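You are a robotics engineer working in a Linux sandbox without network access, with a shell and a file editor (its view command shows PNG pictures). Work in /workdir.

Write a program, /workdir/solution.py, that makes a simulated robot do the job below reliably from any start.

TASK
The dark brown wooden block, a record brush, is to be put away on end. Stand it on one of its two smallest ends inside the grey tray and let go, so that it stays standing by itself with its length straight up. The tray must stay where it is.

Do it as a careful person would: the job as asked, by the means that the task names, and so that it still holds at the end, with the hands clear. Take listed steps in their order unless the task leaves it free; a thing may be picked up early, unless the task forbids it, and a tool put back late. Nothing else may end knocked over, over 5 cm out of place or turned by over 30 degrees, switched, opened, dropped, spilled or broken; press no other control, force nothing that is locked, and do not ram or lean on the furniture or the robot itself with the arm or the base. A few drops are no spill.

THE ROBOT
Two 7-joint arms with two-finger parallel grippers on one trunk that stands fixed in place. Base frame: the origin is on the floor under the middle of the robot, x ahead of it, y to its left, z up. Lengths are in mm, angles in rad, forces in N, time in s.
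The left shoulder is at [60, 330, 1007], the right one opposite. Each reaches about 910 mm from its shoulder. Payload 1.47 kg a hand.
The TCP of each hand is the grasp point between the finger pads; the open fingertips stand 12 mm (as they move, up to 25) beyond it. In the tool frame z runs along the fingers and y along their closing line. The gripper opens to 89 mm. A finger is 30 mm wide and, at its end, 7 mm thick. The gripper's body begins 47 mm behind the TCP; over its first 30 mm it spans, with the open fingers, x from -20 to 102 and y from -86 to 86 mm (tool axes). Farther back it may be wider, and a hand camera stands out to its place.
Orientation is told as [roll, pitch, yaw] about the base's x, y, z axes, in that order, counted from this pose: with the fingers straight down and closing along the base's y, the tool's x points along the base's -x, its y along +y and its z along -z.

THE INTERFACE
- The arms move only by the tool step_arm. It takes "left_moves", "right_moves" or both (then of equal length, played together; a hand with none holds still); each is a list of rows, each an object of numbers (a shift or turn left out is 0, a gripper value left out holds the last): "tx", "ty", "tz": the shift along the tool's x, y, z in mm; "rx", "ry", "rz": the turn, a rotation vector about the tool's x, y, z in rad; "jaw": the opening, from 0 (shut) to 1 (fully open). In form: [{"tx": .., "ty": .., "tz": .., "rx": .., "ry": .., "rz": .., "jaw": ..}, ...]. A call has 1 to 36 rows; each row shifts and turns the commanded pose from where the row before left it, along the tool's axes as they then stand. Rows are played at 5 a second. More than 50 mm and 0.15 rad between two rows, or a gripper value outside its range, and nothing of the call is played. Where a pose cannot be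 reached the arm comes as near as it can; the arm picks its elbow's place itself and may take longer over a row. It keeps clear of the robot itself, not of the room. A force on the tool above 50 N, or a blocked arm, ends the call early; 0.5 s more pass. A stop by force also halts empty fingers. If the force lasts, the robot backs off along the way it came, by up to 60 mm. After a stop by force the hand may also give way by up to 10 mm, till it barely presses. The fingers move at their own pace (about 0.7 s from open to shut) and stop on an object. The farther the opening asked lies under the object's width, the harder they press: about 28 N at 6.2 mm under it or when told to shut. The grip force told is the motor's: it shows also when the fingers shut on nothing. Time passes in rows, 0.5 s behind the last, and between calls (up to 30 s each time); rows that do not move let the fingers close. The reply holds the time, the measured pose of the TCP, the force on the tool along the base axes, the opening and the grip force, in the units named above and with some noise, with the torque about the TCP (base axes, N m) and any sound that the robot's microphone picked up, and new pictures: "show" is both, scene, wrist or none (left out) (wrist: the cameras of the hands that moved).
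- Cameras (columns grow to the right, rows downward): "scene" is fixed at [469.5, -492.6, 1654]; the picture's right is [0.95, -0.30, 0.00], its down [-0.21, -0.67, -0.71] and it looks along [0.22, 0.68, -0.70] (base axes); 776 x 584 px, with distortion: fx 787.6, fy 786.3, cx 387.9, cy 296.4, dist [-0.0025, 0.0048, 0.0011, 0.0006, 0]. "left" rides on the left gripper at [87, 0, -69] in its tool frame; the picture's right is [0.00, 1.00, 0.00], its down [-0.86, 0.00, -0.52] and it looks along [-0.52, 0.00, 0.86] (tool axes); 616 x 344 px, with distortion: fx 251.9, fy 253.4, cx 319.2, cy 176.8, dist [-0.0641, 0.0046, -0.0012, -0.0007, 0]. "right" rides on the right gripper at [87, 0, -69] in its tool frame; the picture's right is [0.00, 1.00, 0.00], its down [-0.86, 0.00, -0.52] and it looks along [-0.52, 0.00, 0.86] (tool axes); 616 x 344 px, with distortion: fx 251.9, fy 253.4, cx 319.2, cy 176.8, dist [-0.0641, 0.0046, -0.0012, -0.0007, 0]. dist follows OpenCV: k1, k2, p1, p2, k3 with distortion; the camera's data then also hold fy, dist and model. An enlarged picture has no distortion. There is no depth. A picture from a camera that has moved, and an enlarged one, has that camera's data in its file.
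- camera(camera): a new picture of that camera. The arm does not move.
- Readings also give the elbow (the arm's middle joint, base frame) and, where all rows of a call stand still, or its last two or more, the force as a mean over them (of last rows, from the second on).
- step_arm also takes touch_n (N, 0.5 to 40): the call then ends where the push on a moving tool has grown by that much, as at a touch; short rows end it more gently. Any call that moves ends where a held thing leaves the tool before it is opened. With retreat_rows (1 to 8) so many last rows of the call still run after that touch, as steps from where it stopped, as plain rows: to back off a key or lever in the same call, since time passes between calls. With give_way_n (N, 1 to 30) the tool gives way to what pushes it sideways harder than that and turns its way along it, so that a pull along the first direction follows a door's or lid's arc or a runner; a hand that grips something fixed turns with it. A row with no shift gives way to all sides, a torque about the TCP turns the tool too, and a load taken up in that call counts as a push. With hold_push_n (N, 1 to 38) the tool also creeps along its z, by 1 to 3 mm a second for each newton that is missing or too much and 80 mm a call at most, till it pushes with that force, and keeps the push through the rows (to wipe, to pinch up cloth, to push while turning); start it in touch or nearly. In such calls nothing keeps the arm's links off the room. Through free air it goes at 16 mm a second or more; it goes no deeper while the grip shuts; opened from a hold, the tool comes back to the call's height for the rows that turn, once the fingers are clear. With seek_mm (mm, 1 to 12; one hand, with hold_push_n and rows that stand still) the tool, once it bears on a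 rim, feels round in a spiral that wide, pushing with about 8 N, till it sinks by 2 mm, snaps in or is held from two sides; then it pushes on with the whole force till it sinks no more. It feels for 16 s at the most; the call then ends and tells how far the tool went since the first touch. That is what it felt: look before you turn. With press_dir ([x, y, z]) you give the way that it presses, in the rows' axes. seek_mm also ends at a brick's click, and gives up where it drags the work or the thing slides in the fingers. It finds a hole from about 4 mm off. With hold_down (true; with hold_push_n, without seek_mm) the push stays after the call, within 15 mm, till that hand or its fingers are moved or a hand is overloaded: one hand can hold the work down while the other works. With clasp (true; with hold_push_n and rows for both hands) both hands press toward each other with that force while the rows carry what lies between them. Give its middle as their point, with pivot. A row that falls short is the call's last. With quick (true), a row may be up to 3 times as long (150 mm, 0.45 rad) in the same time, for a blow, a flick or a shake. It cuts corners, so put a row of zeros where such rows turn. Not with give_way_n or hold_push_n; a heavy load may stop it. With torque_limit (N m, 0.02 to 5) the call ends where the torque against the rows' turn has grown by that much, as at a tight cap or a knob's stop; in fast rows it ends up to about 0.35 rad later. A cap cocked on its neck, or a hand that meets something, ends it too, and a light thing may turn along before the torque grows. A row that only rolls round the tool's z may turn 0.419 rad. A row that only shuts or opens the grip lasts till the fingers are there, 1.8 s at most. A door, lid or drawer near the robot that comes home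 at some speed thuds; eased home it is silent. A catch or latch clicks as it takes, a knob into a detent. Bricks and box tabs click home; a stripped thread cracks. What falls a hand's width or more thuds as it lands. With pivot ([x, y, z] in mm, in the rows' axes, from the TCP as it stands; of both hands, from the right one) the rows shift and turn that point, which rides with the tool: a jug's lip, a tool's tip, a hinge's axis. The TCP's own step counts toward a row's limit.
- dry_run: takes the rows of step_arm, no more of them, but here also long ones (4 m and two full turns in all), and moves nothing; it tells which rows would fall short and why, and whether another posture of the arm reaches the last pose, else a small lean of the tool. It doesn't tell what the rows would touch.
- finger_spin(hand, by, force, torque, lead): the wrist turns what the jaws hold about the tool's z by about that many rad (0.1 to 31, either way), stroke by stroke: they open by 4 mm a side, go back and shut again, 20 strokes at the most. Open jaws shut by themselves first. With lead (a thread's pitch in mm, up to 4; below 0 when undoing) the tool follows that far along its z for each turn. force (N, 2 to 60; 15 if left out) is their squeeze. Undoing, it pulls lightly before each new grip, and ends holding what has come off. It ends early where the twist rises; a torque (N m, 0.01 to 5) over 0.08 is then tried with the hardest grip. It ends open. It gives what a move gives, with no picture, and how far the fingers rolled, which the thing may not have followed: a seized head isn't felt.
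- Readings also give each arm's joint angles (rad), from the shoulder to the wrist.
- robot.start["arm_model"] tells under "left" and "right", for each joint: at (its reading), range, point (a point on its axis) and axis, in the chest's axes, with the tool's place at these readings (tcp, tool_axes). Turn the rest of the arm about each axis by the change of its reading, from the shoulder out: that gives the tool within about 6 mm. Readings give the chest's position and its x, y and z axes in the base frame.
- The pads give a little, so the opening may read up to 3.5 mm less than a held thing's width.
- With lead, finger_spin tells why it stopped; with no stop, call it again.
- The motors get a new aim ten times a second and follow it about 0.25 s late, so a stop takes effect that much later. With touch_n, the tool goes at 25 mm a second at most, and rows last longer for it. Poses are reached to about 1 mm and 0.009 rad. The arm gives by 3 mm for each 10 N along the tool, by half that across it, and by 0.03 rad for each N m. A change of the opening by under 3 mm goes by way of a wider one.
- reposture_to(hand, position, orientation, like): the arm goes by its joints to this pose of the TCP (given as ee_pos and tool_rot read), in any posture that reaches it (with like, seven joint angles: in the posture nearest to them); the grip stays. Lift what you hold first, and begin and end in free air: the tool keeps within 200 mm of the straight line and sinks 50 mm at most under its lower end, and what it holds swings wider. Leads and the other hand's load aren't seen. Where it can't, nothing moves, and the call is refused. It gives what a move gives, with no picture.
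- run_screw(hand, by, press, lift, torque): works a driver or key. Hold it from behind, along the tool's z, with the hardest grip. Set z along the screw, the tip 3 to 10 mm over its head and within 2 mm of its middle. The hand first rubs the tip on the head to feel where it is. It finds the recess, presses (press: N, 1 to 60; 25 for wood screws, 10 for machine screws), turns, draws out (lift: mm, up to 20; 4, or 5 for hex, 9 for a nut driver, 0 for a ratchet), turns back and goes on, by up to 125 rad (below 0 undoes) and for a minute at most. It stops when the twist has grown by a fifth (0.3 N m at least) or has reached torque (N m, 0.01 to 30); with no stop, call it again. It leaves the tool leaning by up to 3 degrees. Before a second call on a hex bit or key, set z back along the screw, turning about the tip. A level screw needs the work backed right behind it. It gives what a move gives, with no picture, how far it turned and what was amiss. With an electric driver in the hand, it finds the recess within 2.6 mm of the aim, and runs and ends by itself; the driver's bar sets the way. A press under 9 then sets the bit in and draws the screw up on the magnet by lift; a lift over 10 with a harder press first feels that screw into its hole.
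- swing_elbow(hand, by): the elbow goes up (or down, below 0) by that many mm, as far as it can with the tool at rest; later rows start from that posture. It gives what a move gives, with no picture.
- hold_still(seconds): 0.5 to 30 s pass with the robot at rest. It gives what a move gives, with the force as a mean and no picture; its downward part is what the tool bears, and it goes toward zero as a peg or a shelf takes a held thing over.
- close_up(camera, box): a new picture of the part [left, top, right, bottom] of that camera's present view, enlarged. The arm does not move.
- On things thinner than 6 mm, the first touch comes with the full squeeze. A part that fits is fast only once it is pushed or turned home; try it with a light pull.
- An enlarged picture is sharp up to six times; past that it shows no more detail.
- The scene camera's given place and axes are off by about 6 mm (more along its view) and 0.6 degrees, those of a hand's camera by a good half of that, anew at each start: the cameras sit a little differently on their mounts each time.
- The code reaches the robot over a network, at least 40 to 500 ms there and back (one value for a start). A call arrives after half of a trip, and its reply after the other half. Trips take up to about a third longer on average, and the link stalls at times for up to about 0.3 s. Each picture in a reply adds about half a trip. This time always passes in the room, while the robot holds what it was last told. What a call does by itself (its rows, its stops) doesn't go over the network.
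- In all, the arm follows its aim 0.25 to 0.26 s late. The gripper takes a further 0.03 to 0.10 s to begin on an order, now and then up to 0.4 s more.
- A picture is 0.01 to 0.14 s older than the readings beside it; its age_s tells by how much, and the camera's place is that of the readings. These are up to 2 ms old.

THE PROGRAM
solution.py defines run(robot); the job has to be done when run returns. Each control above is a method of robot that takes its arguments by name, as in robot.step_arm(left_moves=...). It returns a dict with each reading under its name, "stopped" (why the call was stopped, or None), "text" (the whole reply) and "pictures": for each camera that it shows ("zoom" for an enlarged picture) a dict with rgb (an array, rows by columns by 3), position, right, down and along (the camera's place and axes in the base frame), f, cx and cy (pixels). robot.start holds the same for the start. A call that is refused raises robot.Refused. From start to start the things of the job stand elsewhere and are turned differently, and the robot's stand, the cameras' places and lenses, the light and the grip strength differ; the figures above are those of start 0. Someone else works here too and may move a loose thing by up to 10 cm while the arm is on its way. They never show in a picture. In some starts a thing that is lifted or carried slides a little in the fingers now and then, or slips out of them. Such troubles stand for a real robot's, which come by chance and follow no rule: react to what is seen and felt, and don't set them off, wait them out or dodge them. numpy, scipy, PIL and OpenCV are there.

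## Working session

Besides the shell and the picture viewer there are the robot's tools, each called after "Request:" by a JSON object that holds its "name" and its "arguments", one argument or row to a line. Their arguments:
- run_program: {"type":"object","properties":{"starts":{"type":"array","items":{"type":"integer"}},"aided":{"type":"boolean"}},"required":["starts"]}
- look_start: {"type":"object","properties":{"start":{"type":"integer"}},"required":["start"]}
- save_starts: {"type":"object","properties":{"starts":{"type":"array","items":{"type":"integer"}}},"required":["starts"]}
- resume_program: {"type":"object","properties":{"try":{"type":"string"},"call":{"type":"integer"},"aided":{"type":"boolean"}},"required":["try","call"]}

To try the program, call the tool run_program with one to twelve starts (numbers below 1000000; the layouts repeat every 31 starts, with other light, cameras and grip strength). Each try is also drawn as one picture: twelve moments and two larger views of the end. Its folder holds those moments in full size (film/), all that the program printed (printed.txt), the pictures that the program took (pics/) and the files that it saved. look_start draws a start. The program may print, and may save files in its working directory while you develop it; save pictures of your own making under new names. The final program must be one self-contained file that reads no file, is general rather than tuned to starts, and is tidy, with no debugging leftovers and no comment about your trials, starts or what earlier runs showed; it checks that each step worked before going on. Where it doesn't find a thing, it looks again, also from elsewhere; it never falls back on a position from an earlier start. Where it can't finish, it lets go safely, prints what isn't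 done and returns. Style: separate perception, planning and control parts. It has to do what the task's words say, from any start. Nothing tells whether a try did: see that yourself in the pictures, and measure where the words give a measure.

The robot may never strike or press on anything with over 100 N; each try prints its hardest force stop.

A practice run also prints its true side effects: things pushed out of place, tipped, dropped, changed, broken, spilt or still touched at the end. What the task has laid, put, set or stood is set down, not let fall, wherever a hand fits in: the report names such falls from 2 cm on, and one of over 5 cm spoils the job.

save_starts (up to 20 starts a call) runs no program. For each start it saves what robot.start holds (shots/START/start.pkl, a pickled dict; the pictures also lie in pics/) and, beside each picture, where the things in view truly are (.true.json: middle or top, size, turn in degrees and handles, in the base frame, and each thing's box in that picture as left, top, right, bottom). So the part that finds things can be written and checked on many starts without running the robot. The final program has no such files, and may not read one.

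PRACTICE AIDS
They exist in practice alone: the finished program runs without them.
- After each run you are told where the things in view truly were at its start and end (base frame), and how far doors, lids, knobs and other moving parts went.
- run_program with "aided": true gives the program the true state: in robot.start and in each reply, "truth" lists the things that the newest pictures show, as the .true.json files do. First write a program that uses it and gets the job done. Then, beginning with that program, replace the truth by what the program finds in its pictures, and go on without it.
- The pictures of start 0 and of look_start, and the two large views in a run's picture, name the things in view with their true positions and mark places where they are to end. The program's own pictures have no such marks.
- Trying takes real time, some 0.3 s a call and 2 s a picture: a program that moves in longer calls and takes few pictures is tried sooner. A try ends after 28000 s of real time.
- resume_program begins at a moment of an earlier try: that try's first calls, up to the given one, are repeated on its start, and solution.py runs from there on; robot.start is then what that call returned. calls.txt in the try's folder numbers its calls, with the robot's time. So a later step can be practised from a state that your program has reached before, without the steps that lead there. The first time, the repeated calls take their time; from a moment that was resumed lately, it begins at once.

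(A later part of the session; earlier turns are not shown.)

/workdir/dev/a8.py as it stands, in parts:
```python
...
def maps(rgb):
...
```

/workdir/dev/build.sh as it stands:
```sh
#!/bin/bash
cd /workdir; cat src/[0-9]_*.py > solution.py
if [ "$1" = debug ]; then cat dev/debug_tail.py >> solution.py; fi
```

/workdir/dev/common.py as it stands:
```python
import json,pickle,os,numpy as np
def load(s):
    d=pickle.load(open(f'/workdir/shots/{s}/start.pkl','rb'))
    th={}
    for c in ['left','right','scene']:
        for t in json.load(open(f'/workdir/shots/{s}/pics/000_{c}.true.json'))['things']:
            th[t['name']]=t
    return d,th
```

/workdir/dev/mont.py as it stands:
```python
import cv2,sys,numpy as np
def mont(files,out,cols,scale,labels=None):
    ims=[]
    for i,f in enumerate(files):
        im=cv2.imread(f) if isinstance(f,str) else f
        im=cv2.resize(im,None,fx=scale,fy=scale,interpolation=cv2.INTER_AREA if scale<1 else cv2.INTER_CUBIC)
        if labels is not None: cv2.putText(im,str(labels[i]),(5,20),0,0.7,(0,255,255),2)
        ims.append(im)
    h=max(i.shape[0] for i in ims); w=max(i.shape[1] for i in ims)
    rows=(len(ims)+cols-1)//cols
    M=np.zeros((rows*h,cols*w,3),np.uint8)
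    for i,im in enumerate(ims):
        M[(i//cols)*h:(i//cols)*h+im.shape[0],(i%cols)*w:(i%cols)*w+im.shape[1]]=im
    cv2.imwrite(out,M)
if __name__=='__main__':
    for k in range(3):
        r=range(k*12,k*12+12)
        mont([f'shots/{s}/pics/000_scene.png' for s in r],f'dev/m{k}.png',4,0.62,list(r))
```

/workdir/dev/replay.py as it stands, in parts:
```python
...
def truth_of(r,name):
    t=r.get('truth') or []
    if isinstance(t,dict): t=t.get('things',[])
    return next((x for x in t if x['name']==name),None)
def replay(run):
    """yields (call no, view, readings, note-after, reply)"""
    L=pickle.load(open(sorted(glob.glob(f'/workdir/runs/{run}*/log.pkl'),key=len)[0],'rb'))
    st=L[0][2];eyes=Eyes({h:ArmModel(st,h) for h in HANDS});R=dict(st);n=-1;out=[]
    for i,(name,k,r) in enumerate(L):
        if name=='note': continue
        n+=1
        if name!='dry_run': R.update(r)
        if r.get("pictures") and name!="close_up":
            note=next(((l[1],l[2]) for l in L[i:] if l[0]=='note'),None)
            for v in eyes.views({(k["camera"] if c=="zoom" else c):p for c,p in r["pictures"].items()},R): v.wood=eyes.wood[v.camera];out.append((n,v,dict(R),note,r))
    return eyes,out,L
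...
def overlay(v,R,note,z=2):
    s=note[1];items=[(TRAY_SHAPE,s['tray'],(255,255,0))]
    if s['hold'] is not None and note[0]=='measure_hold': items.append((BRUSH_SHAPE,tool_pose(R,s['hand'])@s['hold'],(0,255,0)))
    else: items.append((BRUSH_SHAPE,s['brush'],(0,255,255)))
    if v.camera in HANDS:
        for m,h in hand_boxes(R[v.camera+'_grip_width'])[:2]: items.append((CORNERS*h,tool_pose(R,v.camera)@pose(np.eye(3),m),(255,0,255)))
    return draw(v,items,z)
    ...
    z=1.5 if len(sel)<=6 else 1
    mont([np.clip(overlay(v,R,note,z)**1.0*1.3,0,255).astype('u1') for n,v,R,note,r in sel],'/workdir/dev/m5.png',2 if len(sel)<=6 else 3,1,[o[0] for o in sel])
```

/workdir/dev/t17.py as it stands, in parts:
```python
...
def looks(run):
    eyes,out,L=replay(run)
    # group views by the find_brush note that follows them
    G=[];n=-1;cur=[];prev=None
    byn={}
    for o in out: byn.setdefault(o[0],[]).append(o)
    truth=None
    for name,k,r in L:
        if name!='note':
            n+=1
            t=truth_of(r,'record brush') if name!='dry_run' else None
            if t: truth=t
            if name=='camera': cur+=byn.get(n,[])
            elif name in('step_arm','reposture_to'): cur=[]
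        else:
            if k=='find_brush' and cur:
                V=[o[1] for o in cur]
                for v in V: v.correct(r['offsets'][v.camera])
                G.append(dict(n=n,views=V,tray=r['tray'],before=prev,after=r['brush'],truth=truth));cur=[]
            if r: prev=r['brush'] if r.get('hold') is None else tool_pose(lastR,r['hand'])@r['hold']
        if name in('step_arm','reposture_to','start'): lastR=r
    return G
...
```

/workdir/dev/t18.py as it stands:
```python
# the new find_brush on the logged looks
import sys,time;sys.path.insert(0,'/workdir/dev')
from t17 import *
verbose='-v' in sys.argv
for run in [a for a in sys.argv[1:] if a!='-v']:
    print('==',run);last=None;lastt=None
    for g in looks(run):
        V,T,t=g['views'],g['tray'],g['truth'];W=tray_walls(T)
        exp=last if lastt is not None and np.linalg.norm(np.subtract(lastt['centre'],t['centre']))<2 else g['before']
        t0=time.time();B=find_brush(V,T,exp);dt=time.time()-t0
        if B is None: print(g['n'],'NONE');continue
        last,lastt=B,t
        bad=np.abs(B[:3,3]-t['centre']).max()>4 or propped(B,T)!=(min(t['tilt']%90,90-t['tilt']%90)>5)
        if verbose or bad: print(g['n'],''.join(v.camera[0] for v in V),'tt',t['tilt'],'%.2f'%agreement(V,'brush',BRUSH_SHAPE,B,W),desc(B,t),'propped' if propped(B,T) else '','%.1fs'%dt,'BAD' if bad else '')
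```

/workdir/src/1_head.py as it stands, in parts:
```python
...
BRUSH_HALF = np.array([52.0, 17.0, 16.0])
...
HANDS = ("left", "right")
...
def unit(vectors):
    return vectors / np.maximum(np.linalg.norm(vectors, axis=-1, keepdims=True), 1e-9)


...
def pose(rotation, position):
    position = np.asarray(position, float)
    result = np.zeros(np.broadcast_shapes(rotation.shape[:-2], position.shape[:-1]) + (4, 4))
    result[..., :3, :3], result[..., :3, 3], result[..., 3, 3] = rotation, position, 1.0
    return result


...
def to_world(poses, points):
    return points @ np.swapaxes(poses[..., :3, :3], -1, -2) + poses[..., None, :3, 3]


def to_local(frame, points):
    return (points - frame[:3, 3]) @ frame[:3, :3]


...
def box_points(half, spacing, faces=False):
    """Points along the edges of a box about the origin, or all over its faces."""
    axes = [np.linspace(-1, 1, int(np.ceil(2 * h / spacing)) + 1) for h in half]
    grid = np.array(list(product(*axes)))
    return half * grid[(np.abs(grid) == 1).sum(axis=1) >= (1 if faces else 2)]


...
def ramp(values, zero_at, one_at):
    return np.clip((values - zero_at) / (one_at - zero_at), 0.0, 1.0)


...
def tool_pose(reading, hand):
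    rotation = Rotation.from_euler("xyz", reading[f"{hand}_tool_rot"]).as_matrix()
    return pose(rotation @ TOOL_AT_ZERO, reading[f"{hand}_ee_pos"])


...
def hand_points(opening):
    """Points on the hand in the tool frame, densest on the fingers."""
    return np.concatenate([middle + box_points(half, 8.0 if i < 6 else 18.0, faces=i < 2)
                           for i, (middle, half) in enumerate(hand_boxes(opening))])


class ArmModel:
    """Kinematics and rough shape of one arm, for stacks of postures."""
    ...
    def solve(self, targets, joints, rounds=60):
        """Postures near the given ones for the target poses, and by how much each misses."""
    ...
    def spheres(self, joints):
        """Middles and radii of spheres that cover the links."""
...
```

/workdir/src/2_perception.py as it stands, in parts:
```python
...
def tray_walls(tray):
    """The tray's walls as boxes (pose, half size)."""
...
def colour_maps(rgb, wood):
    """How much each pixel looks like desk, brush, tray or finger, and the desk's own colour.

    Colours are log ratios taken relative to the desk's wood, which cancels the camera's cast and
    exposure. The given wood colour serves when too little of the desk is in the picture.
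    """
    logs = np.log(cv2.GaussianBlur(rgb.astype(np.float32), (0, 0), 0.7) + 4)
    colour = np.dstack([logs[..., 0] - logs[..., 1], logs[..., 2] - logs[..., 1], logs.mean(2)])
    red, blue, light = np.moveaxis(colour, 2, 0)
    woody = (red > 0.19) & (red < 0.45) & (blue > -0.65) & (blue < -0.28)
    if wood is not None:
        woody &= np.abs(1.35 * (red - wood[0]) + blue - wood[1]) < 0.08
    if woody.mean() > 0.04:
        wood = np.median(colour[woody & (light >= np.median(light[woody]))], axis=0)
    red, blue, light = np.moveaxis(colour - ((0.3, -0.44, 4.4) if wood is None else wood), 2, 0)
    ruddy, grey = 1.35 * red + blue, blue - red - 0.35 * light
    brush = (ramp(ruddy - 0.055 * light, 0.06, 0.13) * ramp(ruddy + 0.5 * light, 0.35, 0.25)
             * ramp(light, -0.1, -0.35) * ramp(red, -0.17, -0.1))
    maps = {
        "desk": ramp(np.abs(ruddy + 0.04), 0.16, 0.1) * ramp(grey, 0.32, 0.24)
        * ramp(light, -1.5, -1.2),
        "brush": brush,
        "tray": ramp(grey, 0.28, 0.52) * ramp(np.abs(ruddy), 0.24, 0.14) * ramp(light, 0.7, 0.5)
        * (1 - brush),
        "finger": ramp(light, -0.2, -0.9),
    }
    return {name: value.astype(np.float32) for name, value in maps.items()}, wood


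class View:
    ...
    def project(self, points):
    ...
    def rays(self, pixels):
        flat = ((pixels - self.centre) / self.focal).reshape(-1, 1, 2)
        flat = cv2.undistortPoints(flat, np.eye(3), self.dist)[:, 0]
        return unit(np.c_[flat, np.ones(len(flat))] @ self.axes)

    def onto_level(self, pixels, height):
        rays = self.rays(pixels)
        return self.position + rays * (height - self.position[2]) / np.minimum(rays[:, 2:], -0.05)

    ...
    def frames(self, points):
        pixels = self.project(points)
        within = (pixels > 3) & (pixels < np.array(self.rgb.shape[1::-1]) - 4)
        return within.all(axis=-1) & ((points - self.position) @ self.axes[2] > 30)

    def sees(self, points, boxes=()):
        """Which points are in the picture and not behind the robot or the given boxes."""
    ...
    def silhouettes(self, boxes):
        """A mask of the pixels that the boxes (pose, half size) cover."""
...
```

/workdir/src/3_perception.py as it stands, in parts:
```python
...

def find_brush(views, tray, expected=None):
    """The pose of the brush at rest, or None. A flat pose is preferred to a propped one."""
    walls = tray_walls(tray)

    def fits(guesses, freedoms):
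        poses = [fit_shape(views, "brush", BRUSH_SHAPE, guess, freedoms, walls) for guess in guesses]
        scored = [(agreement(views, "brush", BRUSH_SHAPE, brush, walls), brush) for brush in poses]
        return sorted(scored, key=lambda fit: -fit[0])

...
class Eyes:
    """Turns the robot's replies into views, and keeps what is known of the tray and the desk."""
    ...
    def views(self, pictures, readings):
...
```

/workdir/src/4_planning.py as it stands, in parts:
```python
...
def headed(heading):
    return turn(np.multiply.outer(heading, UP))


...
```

View /workdir/runs/014_start15/film.png

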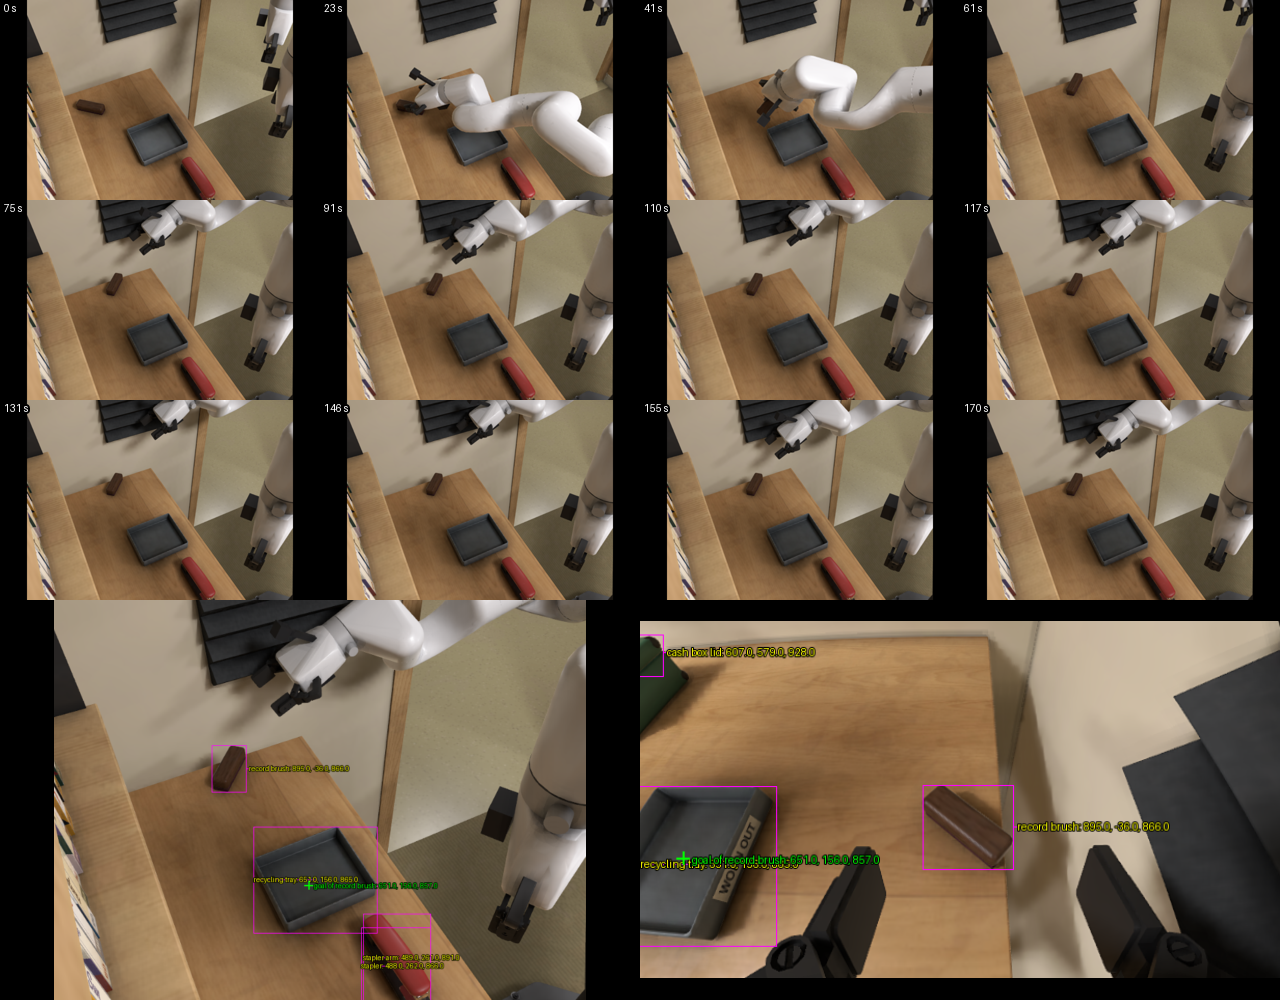

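```bash
cd /workdir && dev/build.sh && cat > dev/t19.py <<'EOF'
import sys;sys.path.insert(0,'/workdir/dev')
from replay import *
eyes,out,L=replay('014_start15')
D=pose(headed(np.radians(45.)),[651,156,850.])   # desk frame: x into the desk, y to the left
n=-1
for name,k,r in L:
    if name=='note':continue
    n+=1
    if 28<=n<=45 and name in('step_arm','reposture_to'):
        T=tool_pose(r,'right');print(n,name,len(k.get('right_moves',[])),to_local(D,T[:3,3]),'z',T[:3,2]@D[:3,:3],r['stopped'] and r['stopped'][:20],r['right_joint angles'])
        P=to_local(D,to_world(T,hand_points(89.)));i=P[:,1].argmin();print('    min y',P[i])
        if n==31: print(r['text'][-700:])
ims=[]
for n,v,R,note,r in out:
    if n in (28,29,30,33,34,35):
        im=np.clip(v.rgb[...,::-1]*1.4,0,255).astype('u1').copy();ims.append(im);print(n,v.camera)
mont(ims,'/workdir/dev/m5.png',3,1,list(range(len(ims))))
EOF
python3 dev/t19.py
```

```text
31 step_arm 11 [   3.9 -316.6   87. ] z [ 0.9  0.  -0.5] stopped in row 10 (r [-0.124, 1.201, 0.815, 0.986, 0.152, 0.243, -1.045]
    min y [ -79.7 -403.3  119.2]
left_elbow: [19.9, 475.3, 1264.7]
right_ee_pos: [877.6, -65.1, 937.0]
right_tool_rot: [0.002, 1.098, -2.342]
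right_force: [-0.1, 0.9, 1.1]
right_moment: [-0.01, 0.07, -0.01]
right_grip_width: 88.8
right_finger_force: 0.0
right_joint angles: [-0.124, 1.201, 0.815, 0.986, 0.152, 0.243, -1.045]
right_elbow: [347.6, -329.5, 1079.3]
right joints allow a turn about the tool's z of: [4.538, -2.443]
chest position: [-0.1, 0.0, 1007.0]
chest axes: [[1.0, 0.0, 0.0001], [0.0, 1.0, 0.0], [-0.0001, 0.0, 1.0]]
stops so far: 1, the hardest at 50 N
stopped in row 10 (right hand): the force on the tool passed its limit at 50 N (the readings are from after the stop); the commanded pose is now the measured one
32 step_arm 12 [ -80.8 -317.8  165. ] z [ 0.9  0.  -0.5] None [-0.471, 0.892, 0.981, 1.47, 0.216, 0.185, -1.058]
    min y [-164.3 -404.6  197.2]
36 step_arm 9 [ -62.1 -318.1  147.3] z [ 0.9  0.  -0.5] stopped in row 3 (ri [-0.398, 0.949, 0.939, 1.393, 0.199, 0.178, -1.054]
    min y [-145.9 -404.5  179.5]
40 step_arm 8 [ -59.3 -318.4  146.9] z [ 0.9 -0.  -0.5] stopped in row 2 (ri [-0.386, 0.955, 0.932, 1.386, 0.199, 0.168, -1.051]
    min y [-111.9 -404.1  162.6]
44 step_arm 8 [ -48.2 -318.5  134.3] z [ 0.9  0.  -0.5] stopped in row 3 (ri [-0.342, 0.997, 0.909, 1.33, 0.187, 0.173, -1.051]
    min y [-132.4 -404.5  166.6]
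45 step_arm 13 [-133.1 -317.8  212.5] z [ 0.9  0.  -0.5] None [-0.698, 0.75, 1.126, 1.648, 0.255, 0.218, -1.056]
    min y [-217.1 -404.1  244.8]
28 scene
29 left
30 right
33 scene
34 left
35 right
```

View /workdir/dev/m5.png

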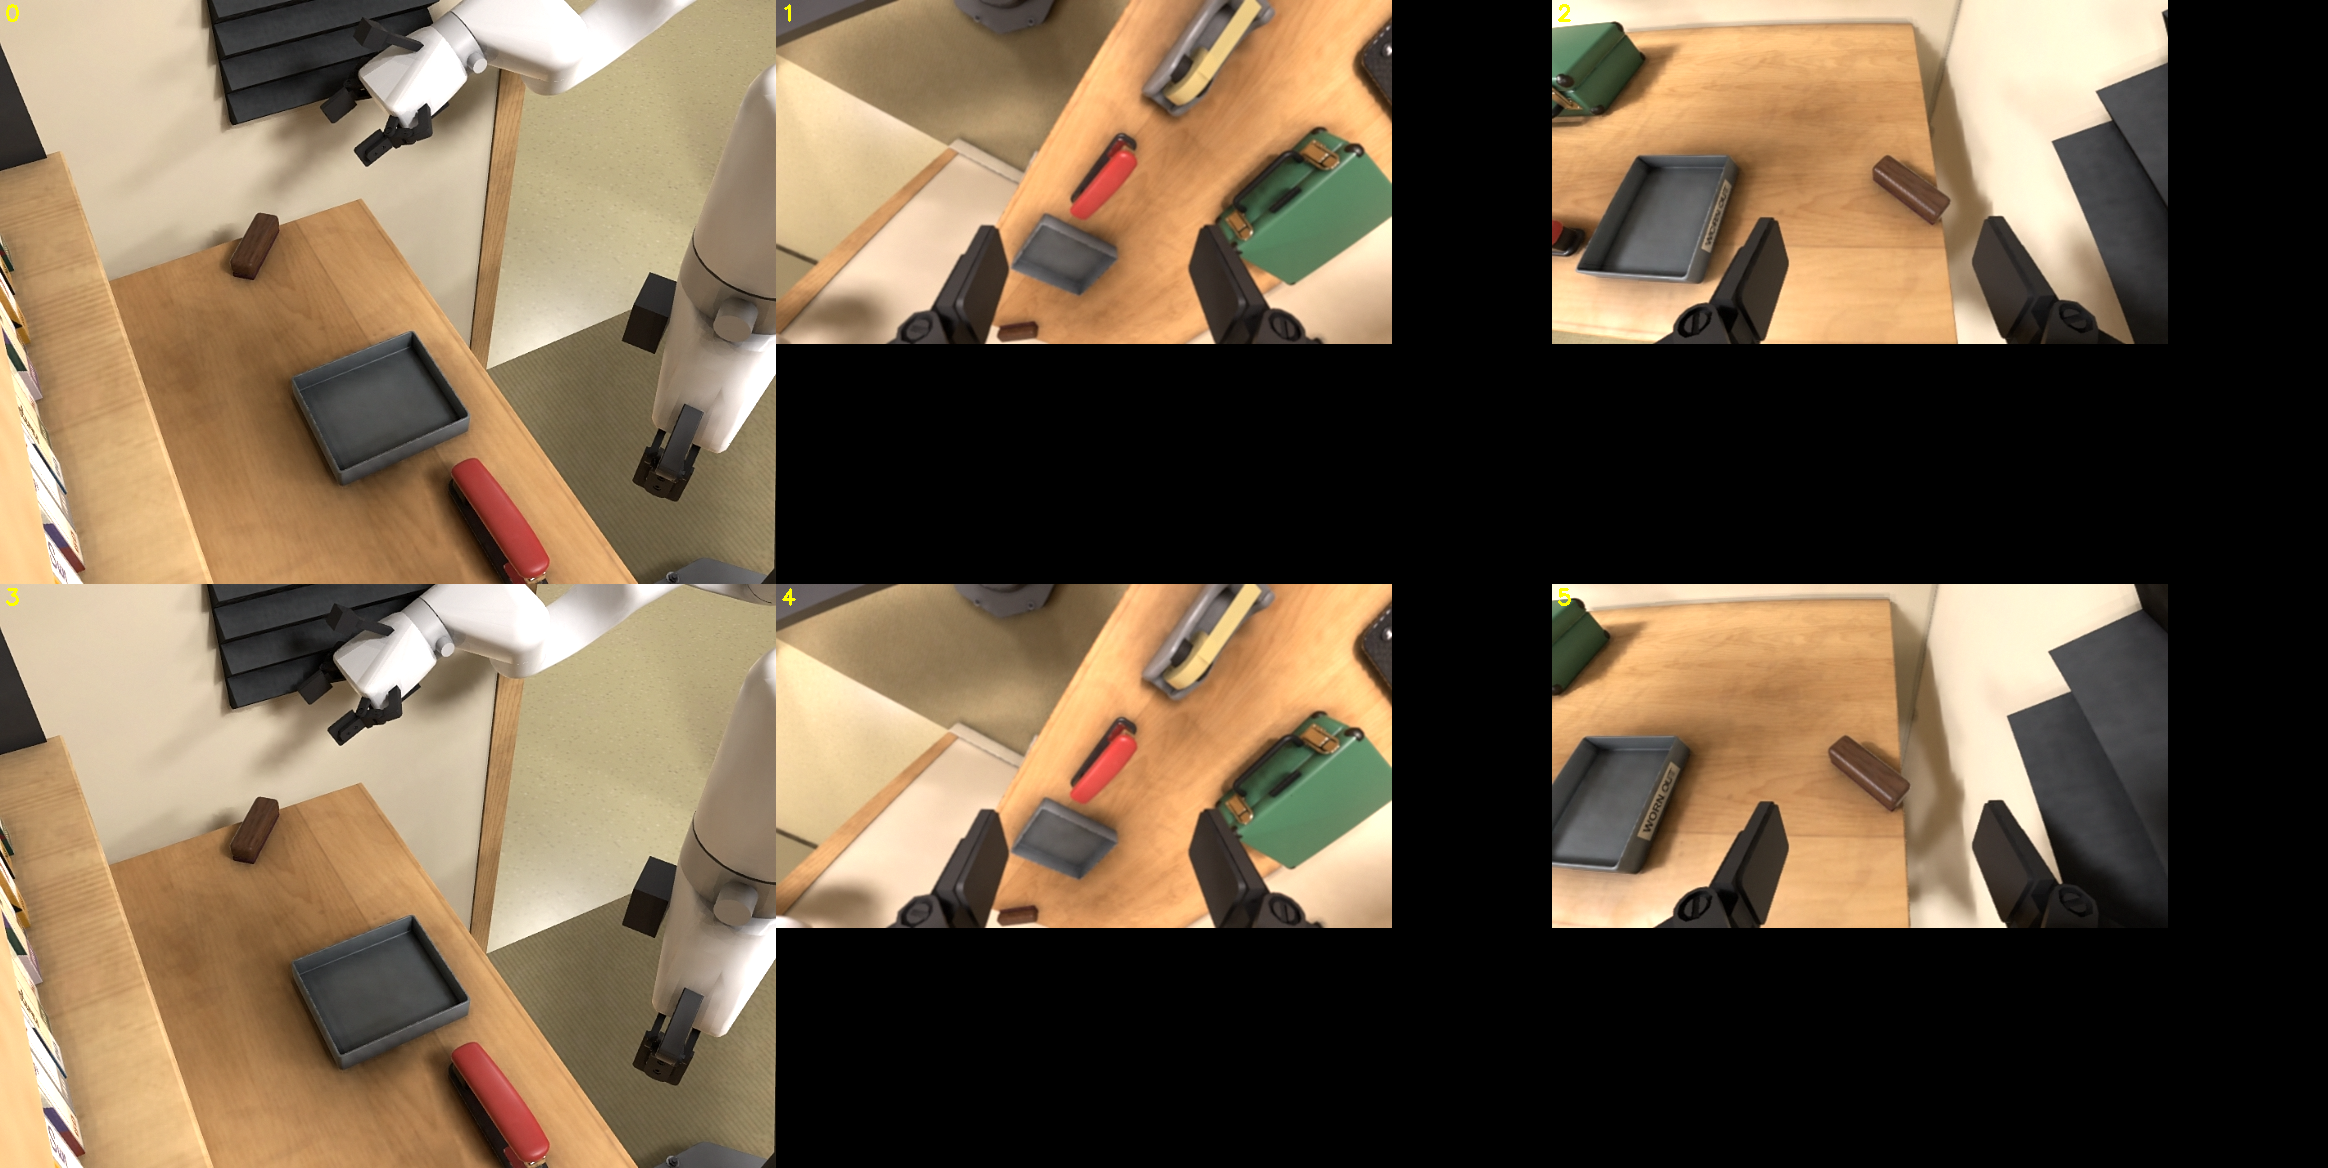

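```bash
cd /workdir && cat > dev/t19b.py <<'EOF'
import sys;sys.path.insert(0,'/workdir/dev')
from replay import *
eyes,out,L=replay('014_start15')
D=pose(headed(np.radians(45.)),[651,156,850.])
V={n:v for n,v,R,note,r in out}
def tri(obs):
    A=np.zeros((3,3));b=np.zeros(3)
    for n,p in obs:
        d=V[n].rays(np.array([p],float))[0];M=np.eye(3)-np.outer(d,d);A+=M;b+=M@V[n].position
    X=np.linalg.solve(A,b);return to_local(D,X),[ (V[n].project(X)-p).round(1).tolist() for n,p in obs]
print('slat1 top far',tri([(30,(501,141)),(35,(456,133))]),tri([(30,(501,141)),(35,(456,133)),(28,(222,90))]))
print('slat2 top far',tri([(30,(544,91)),(35,(497,68))]),tri([(30,(544,91)),(35,(497,68)),(28,(216,56))]))
print('desk corners',to_local(D,V[28].onto_level(np.array([[360,199.],[112,279]]),850)),to_local(D,V[30].onto_level(np.array([[360,24.],[404,340]]),850)))
print('wall corner', tri([(30,(394,60)),(35,(383,20))]))
print(to_local(D,np.array([[60,-330,1007.],[60,330,1007]])))
arm=eyes.arms['right']
m,r=arm.spheres(np.array([[-0.124, 1.201, 0.815, 0.986, 0.152, 0.243, -1.045],[-0.398, 0.949, 0.939, 1.393, 0.199, 0.178, -1.054]]))
for k in range(2):
    P=to_local(D,m[k]);print(np.c_[P,P[:,1]-r].round(0)[[0,2,3,5,6,9,12,14,15,17,18,20,21]])
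EOF
python3 dev/t19b.py
```

```text
slat1 top far (array([   8.9, -406. ,  147.1]), [[-0.3, 1.0], [0.3, -1.2]]) (array([   0. , -401.7,  175.1]), [[22.1, -15.3], [19.5, -22.8], [14.8, 21.2]])
slat2 top far (array([  11.6, -407.7,  195.1]), [[-0.5, 0.6], [0.5, -0.8]]) (array([   4.9, -408.5,  215.7]), [[30.3, -19.7], [32.4, -30.7], [10.9, 26.3]])
desk corners [[-152.6 -359.7    0. ]
 [ 217.6 -357.9   -0. ]] [[ 480.5 -348.3    0. ]
 [-127.9 -349.2    0. ]]
wall corner (array([  79. , -340.5,  176.9]), [[21.3, -7.5], [-24.3, 9.9]])
[[-761.6   74.2  157. ]
 [-294.9  540.9  157. ]]
[[-728.   31.  178.  -23.]
 [-644.  -77.  231. -131.]
 [-558. -131.  226. -179.]
 [-520.  -68.  294. -116.]
 [-477.  -99.  313. -139.]
 [-487. -200.  258. -248.]
 [-381. -222.  219. -270.]
 [-268. -214.  228. -254.]
 [-236. -256.  162. -299.]
 [-210. -222.  213. -265.]
 [-147. -318.  165. -359.]
 [-227. -319.  206. -360.]
 [-204. -286.  172. -328.]]
[[-744.   30.  191.  -24.]
 [-699.  -80.  276. -134.]
 [-627. -150.  299. -198.]
 [-590.  -84.  365. -132.]
 [-545. -112.  383. -152.]
 [-552. -214.  329. -262.]
 [-447. -231.  286. -279.]
 [-333. -218.  292. -258.]
 [-302. -257.  223. -300.]
 [-276. -223.  275. -266.]
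 [-214. -320.  225. -361.]
 [-294. -320.  266. -361.]
 [-270. -287.  233. -329.]]
```

```bash
cd /workdir && cat > dev/t20.py <<'EOF'
import sys;sys.path.insert(0,'/workdir/dev')
from replay import *
ims=[];lab=[]
for arg in sys.argv[1:]:
    run,calls=arg.split(':');calls=list(map(int,calls.split(',')))
    eyes,out,L=replay(run)
    for n,v,R,note,r in out:
        if n in calls:
            im=np.clip(overlay(v,R,note,1)*1.4,0,255).astype('u1');m=(np.dstack([v.maps['tray'],v.maps['desk']*.5,v.maps['brush']])*255).astype('u1')
            ims+=[im,m];lab+=[n,n]
mont(ims,'/workdir/dev/m5.png',2,1,lab)
EOF
python3 dev/t20.py 014_start14:32,36 014_start16:39,57
```

```text
(no output)
```

View /workdir/dev/m5.png

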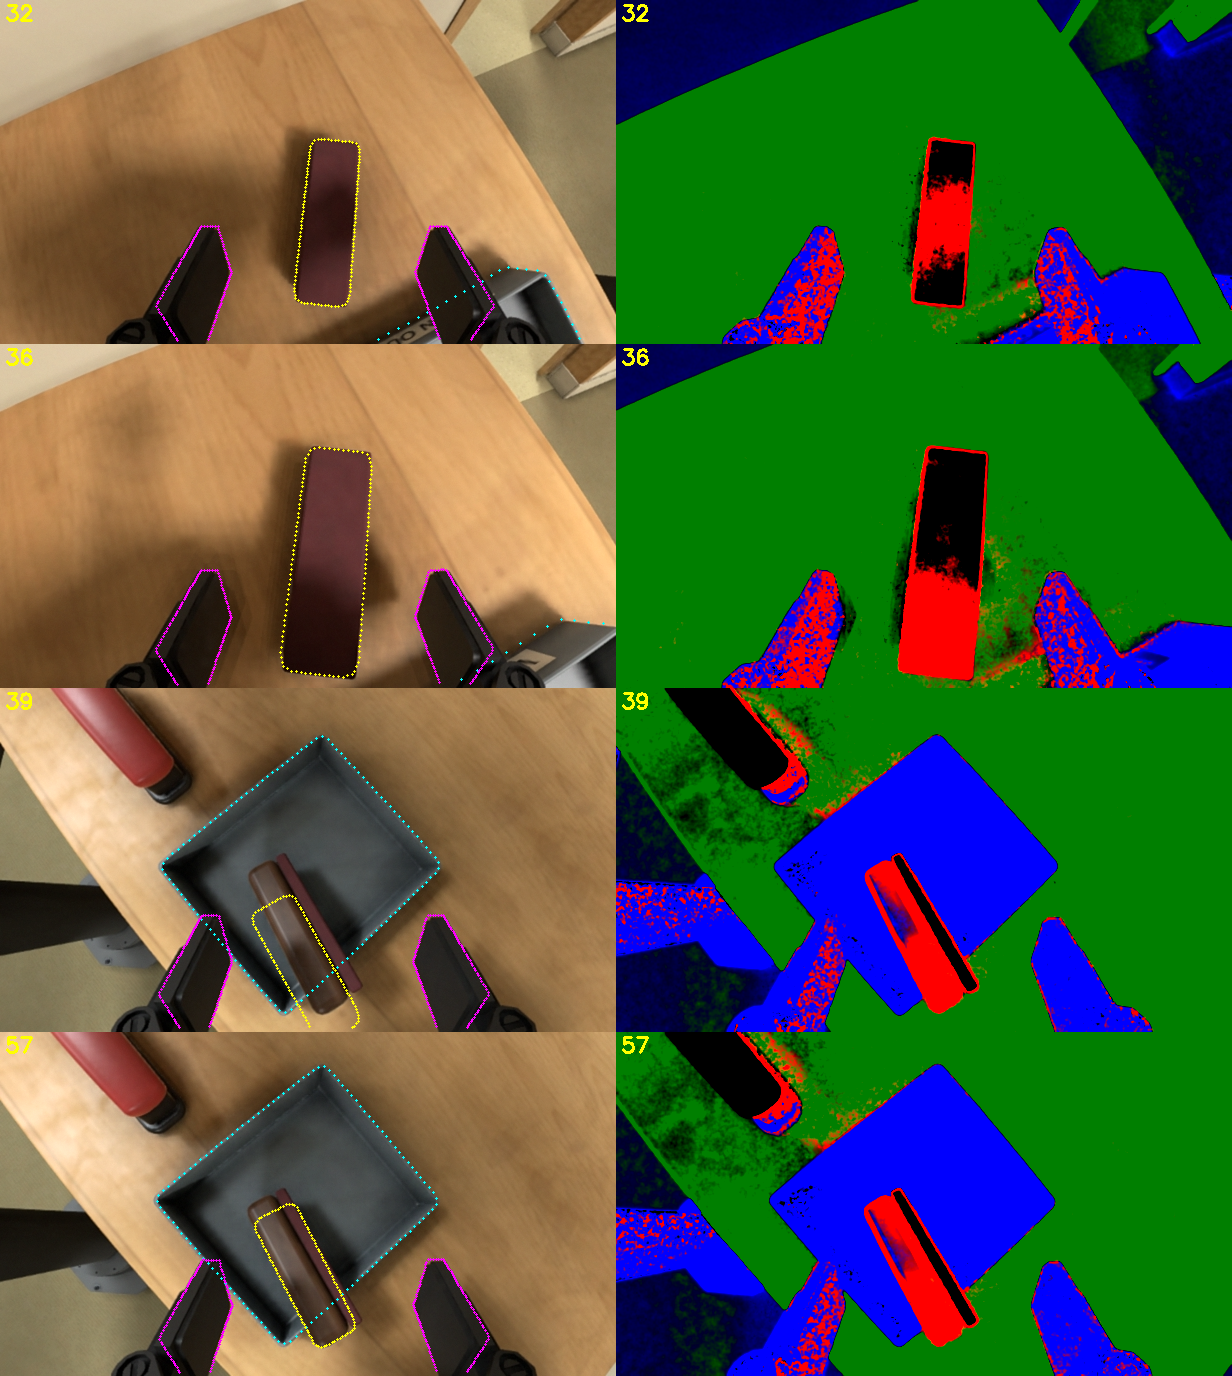

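```bash
cd /workdir && cat > dev/t21.py <<'EOF'
import sys,json;sys.path.insert(0,'/workdir/dev')
from replay import *
from common import load
def feats(rgb,wood):
    logs=np.log(cv2.GaussianBlur(rgb.astype(np.float32),(0,0),0.7)+4)
    return np.dstack([logs[...,0]-logs[...,1],logs[...,2]-logs[...,1],logs.mean(2)])-wood
rng=np.random.default_rng(0)
def pick(a,n): return a[rng.permutation(len(a))[:n]]
Bs=[];Ss=[]
for run in ['014_start14','014_start16','013_start1','013_start0','014_start0','014_start6','014_start21','013_start13','013_start6','012_start10','012_start17','012_start18','012_start19','012_start20']:
    eyes,out,L=replay(run)
    for n,v,R,note,r in out:
        if n==0 or note is None or note[0]!='find_brush' or v.wood is None: continue
        B=note[1]['brush'];t=truth_of(r,'record brush')
        if t is None or np.abs(B[:3,3]-t['centre']).max()>3.5: continue
        P=to_world(B,box_points(BRUSH_HALF-5,3,True));ok=v.sees(P+unit(v.position-P)*16,tray_walls(note[1]['tray']))&v.frames(P)
        px=v.project(P[ok]).round().astype(int)
        if len(px)>50: Bs.append(pick(feats(v.rgb,v.wood)[px[:,1],px[:,0]],150))
for s in range(40):
    d,th=load(s);eyes=Eyes({h:ArmModel(d,h) for h in HANDS})
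    for v in eyes.views(d['pictures'],d):
        w=eyes.wood[v.camera]
        if w is None or 'stapler arm' not in th: continue
        t=th['stapler arm'];F=pose(headed(np.radians(th['stapler']['yaw'])),t['centre'])
        m=v.silhouettes([(F,np.array([70,14,8.]))])>0
        f=feats(v.rgb,w)[m];f=f[f[:,0]>0.2]
        if len(f)>20: Ss.append(pick(f,200))
Bs=np.concatenate(Bs);Ss=np.concatenate(Ss);np.savez('/workdir/dev/cols.npz',B=Bs,S=Ss)
def plot(fx,fy,xr,yr):
    im=np.full((600,700,3),255,'u1')
    for g in np.arange(-3,3,.2):
        x=int((g-xr[0])/(xr[1]-xr[0])*700);y=int((yr[1]-g)/(yr[1]-yr[0])*600)
        cv2.line(im,(x,0),(x,600),(220,)*3);cv2.line(im,(0,y),(700,y),(220,)*3);cv2.putText(im,'%.1f'%g,(x,595),0,.35,(0,0,0));cv2.putText(im,'%.1f'%g,(0,y),0,.35,(0,0,0))
    for D,c in((Ss,(0,0,255)),(Bs,(160,60,0))):
        x=((fx(D)-xr[0])/(xr[1]-xr[0])*700).astype(int);y=((yr[1]-fy(D))/(yr[1]-yr[0])*600).astype(int);k=(x>=0)&(x<700)&(y>=0)&(y<600);im[y[k],x[k]]=c
    return im
cv2.imwrite('/workdir/dev/m5.png',np.hstack([plot(lambda D:1.35*D[:,0]+D[:,1],lambda D:D[:,2],(-.3,2),(-3,.6)),plot(lambda D:D[:,0],lambda D:D[:,1],(-.4,1.3),(-.3,1.))]))
EOF
python3 dev/t21.py
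```

```text
(no output)
```

View /workdir/dev/m5.png

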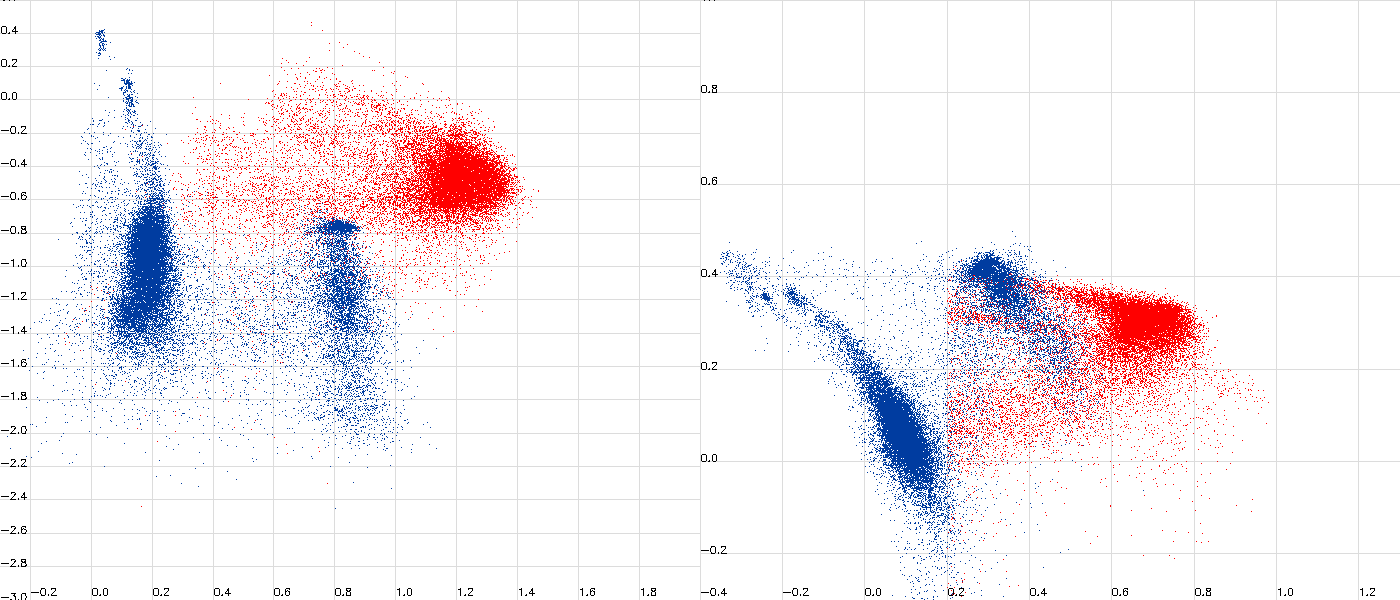

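```bash
cd /workdir && python3 - <<'EOF'
p='src/2_perception.py'; s=open(p).read()
old='''    brush = (ramp(ruddy - 0.055 * light, 0.06, 0.13) * ramp(ruddy + 0.5 * light, 0.35, 0.25)
             * ramp(light, -0.1, -0.35) * ramp(red, -0.17, -0.1))
'''
new='''    brown = ramp(ruddy + 0.5 * light, 0.35, 0.25) * ramp(light, -0.1, -0.35)
    burgundy = ramp(ruddy, 1.08, 0.96) * ramp(light, -0.45, -0.62)
    brush = (np.maximum(brown, burgundy) * ramp(ruddy - 0.055 * light, 0.06, 0.13)
             * ramp(red, -0.17, -0.1))
'''
assert old in s; s=s.replace(old,new); open(p,'w').write(s)
EOF
dev/build.sh; python3 dev/t20.py 014_start14:32,36 014_start16:39,57; python3 dev/t18.py -v 014_start16 014_start14 014_start0 014_start6 014_start21; python3 dev/t3.py 0 40
```

```text
== 014_start16
7 slr tt 0 0.78 [-2.4  0.5  2.4] el 0 roll 0 low 3  0.4s 
9 r tt 0 0.90 [-1.1  0.3 -0.8] el 0 roll 0 low -0  0.0s 
22 slr tt 90 0.79 [ 1.5  1.9 -2.2] el 16 roll 0 low 6 propped 2.6s BAD
30 slr tt 90 0.71 [ 0.7  1.8 -0.6] el 16 roll 0 low 8 propped 3.3s BAD
37 slr tt 90 0.76 [ 1.6  1.2 -2.1] el 16 roll 0 low 6 propped 2.5s BAD
39 r tt 90 0.77 [-1.5 -1.9 -3. ] el 14 roll 12 low 5 propped 0.4s BAD
45 slr tt 90 0.76 [ 1.6  3.1 -1.1] el 14 roll 12 low 7 propped 3.4s BAD
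50 slr tt 90 0.74 [ 3.   2.  -3.1] el 14 roll 12 low 5 propped 2.5s BAD
55 slr tt 90 0.69 [ 1.6  1.4 -3.8] el 14 roll 12 low 4 propped 2.6s BAD
57 r tt 90 0.81 [-1.4 -1.2 -1.7] el 15 roll 7 low 7 propped 0.6s BAD
65 slr tt 90 0.83 [ 0.7  0.9 -0.1] el 17 roll 1 low 7 propped 2.9s BAD
72 slr tt 90 0.79 [ 1.6  1.2 -2.1] el 17 roll 1 low 5 propped 3.2s BAD
77 slr tt 90 0.76 [ 0.6  1.3 -1.1] el 17 roll 1 low 6 propped 2.9s BAD
79 r tt 90 0.83 [-1.  -1.4 -2.6] el 14 roll 10 low 5 propped 0.5s BAD
87 slr tt 90 0.82 [ 1.   0.7 -0.5] el 19 roll 1 low 6 propped 2.9s BAD
== 014_start14
7 slr tt 0 0.91 [ 0.3  0.2 -0.7] el 0 roll 0 low -0  0.1s 
9 r tt 0 0.90 [-0.1  0.1  0.5] el 0 roll 0 low 1  0.0s 
22 slr tt 180 0.89 [ 0.  -1.5  0.5] el 0 roll 0 low 1  2.0s 
30 slr tt 180 0.93 [ 1.7 -0.3  0.5] el 0 roll 0 low 1  0.1s 
32 l tt 180 0.89 [ 0.2 -0.5  0.5] el 0 roll 0 low 1  0.0s 
38 l tt 180 0.90 [ 0.2 -0.4  0.5] el 0 roll 0 low 1  0.0s 
44 l tt 180 0.90 [ 0.5 -0.4  0.5] el 0 roll 0 low 1  0.0s 
50 l tt 180 0.89 [ 0.3 -0.5  0.5] el 0 roll 0 low 1  0.0s 
56 l tt 180 0.90 [ 0.5 -0.4  0.5] el 0 roll 0 low 1  0.0s 
62 l tt 180 0.90 [ 0.3 -0.2  0.5] el 0 roll 0 low 1  0.0s 
68 l tt 180 0.89 [ 0.  -0.5  0.5] el 0 roll 0 low 1  0.0s 
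74 l tt 180 0.89 [ 0.4 -0.3  0.5] el 0 roll 0 low 1  0.0s 
80 l tt 180 0.89 [ 0.  -0.4  0.5] el 0 roll 0 low 1  0.0s 
86 l tt 180 0.90 [ 0.3 -0.4  0.5] el 0 roll 0 low 1  0.0s 
92 l tt 180 0.88 [ 0.2 -0.3  0.5] el 0 roll 0 low 1  0.0s 
== 014_start0
7 slr tt 0 0.40 [ 2.9 -0.2 -8.7] el 0 roll 0 low -8  2.4s BAD
9 l tt 0 0.89 [ 1.1 -0.4 -1.4] el 0 roll 0 low -1  0.0s 
23 slr tt 90 0.90 [ 0.9  1.7 -5.7] el 19 roll 0 low 3 propped 1.7s BAD
29 slr tt 90 0.92 [ 2.6 -1.1 -1.3] el 19 roll 0 low 7 propped 2.5s BAD
31 l tt 90 0.87 [ 1.3  0.2 -2.7] el 19 roll 0 low 6 propped 0.5s BAD
54 slr tt 90 0.86 [-4.1  4.5  2.3] el 90 roll 0 low 7  0.4s BAD
== 014_start6
7 slr tt 0 0.84 [ 0.   1.8 -0.2] el 0 roll 0 low 0  0.1s 
9 r tt 0 0.89 [-0.3  0.8 -1.2] el 0 roll 0 low -1  0.0s 
20 slr tt 0 0.87 [ 0.3  1.1 -1.2] el 0 roll 0 low -1  2.1s 
26 slr tt 0 0.88 [ 0.1  1.8 -1.2] el 0 roll 0 low -1  0.1s 
28 r tt 0 0.89 [-0.6  0.3  0.4] el 0 roll 0 low 1  0.0s 
41 slr tt 90 0.58 [0.9 0.4 1.3] el 17 roll 1 low 7 propped 2.6s BAD
47 slr tt 90 0.85 [0.2 1.2 2.1] el 17 roll 1 low 8 propped 2.5s BAD
49 r tt 90 0.88 [ 0.3  0.4 -1.5] el 17 roll 1 low 5 propped 0.4s BAD
84 slr tt 90 0.92 [ 0.5 -1.2  0.8] el 90 roll 0 low 5  0.4s 
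== 014_start21
7 slr tt 0 0.84 [ 0.3 -1.6 -2.1] el 0 roll 0 low -2  0.1s 
9 l tt 0 0.83 [-0.8 -0.4  0.1] el 0 roll 0 low 0  0.0s 
22 slr tt 0 0.86 [-0.6  0.3  0.1] el 0 roll 0 low 0  1.2s 
27 slr tt 0 0.90 [ 1.1 -0.2  0.1] el 0 roll 0 low 0  0.1s 
29 l tt 0 0.90 [0.2 0.5 0.5] el 0 roll 0 low 1  0.0s 
52 slr tt 90 0.94 [ 0.3 -0.2  0.5] el 90 roll 0 low 5  0.3s 
0 [-1.  -1.3 -8.7 -0.8] [-4.1 -1.8 -8.7  1. ] 0.65 0.0 3.9
5 [-6.7  1.5  5.1  0.6] [-11.4  -1.5   5.1  -7.7] 0.57 0.0 3.5
19 [-8.9  2.4  7.3 -0.9] [-10.7   1.9   7.3   0.2] 0.79 0.0 4.6
39 [-1.5 -1.5  3.8 -0.4] [-2.  -1.   3.8  0. ] 0.54 0.0 6.3
[-1.1 -1.  -0.6 -0.2] [2.7 1.6 3.3 0.3] [-1.7 -1.1 -0.6 -0.2] [3.7 1.5 3.3 1.4] 6.296633005142212
```

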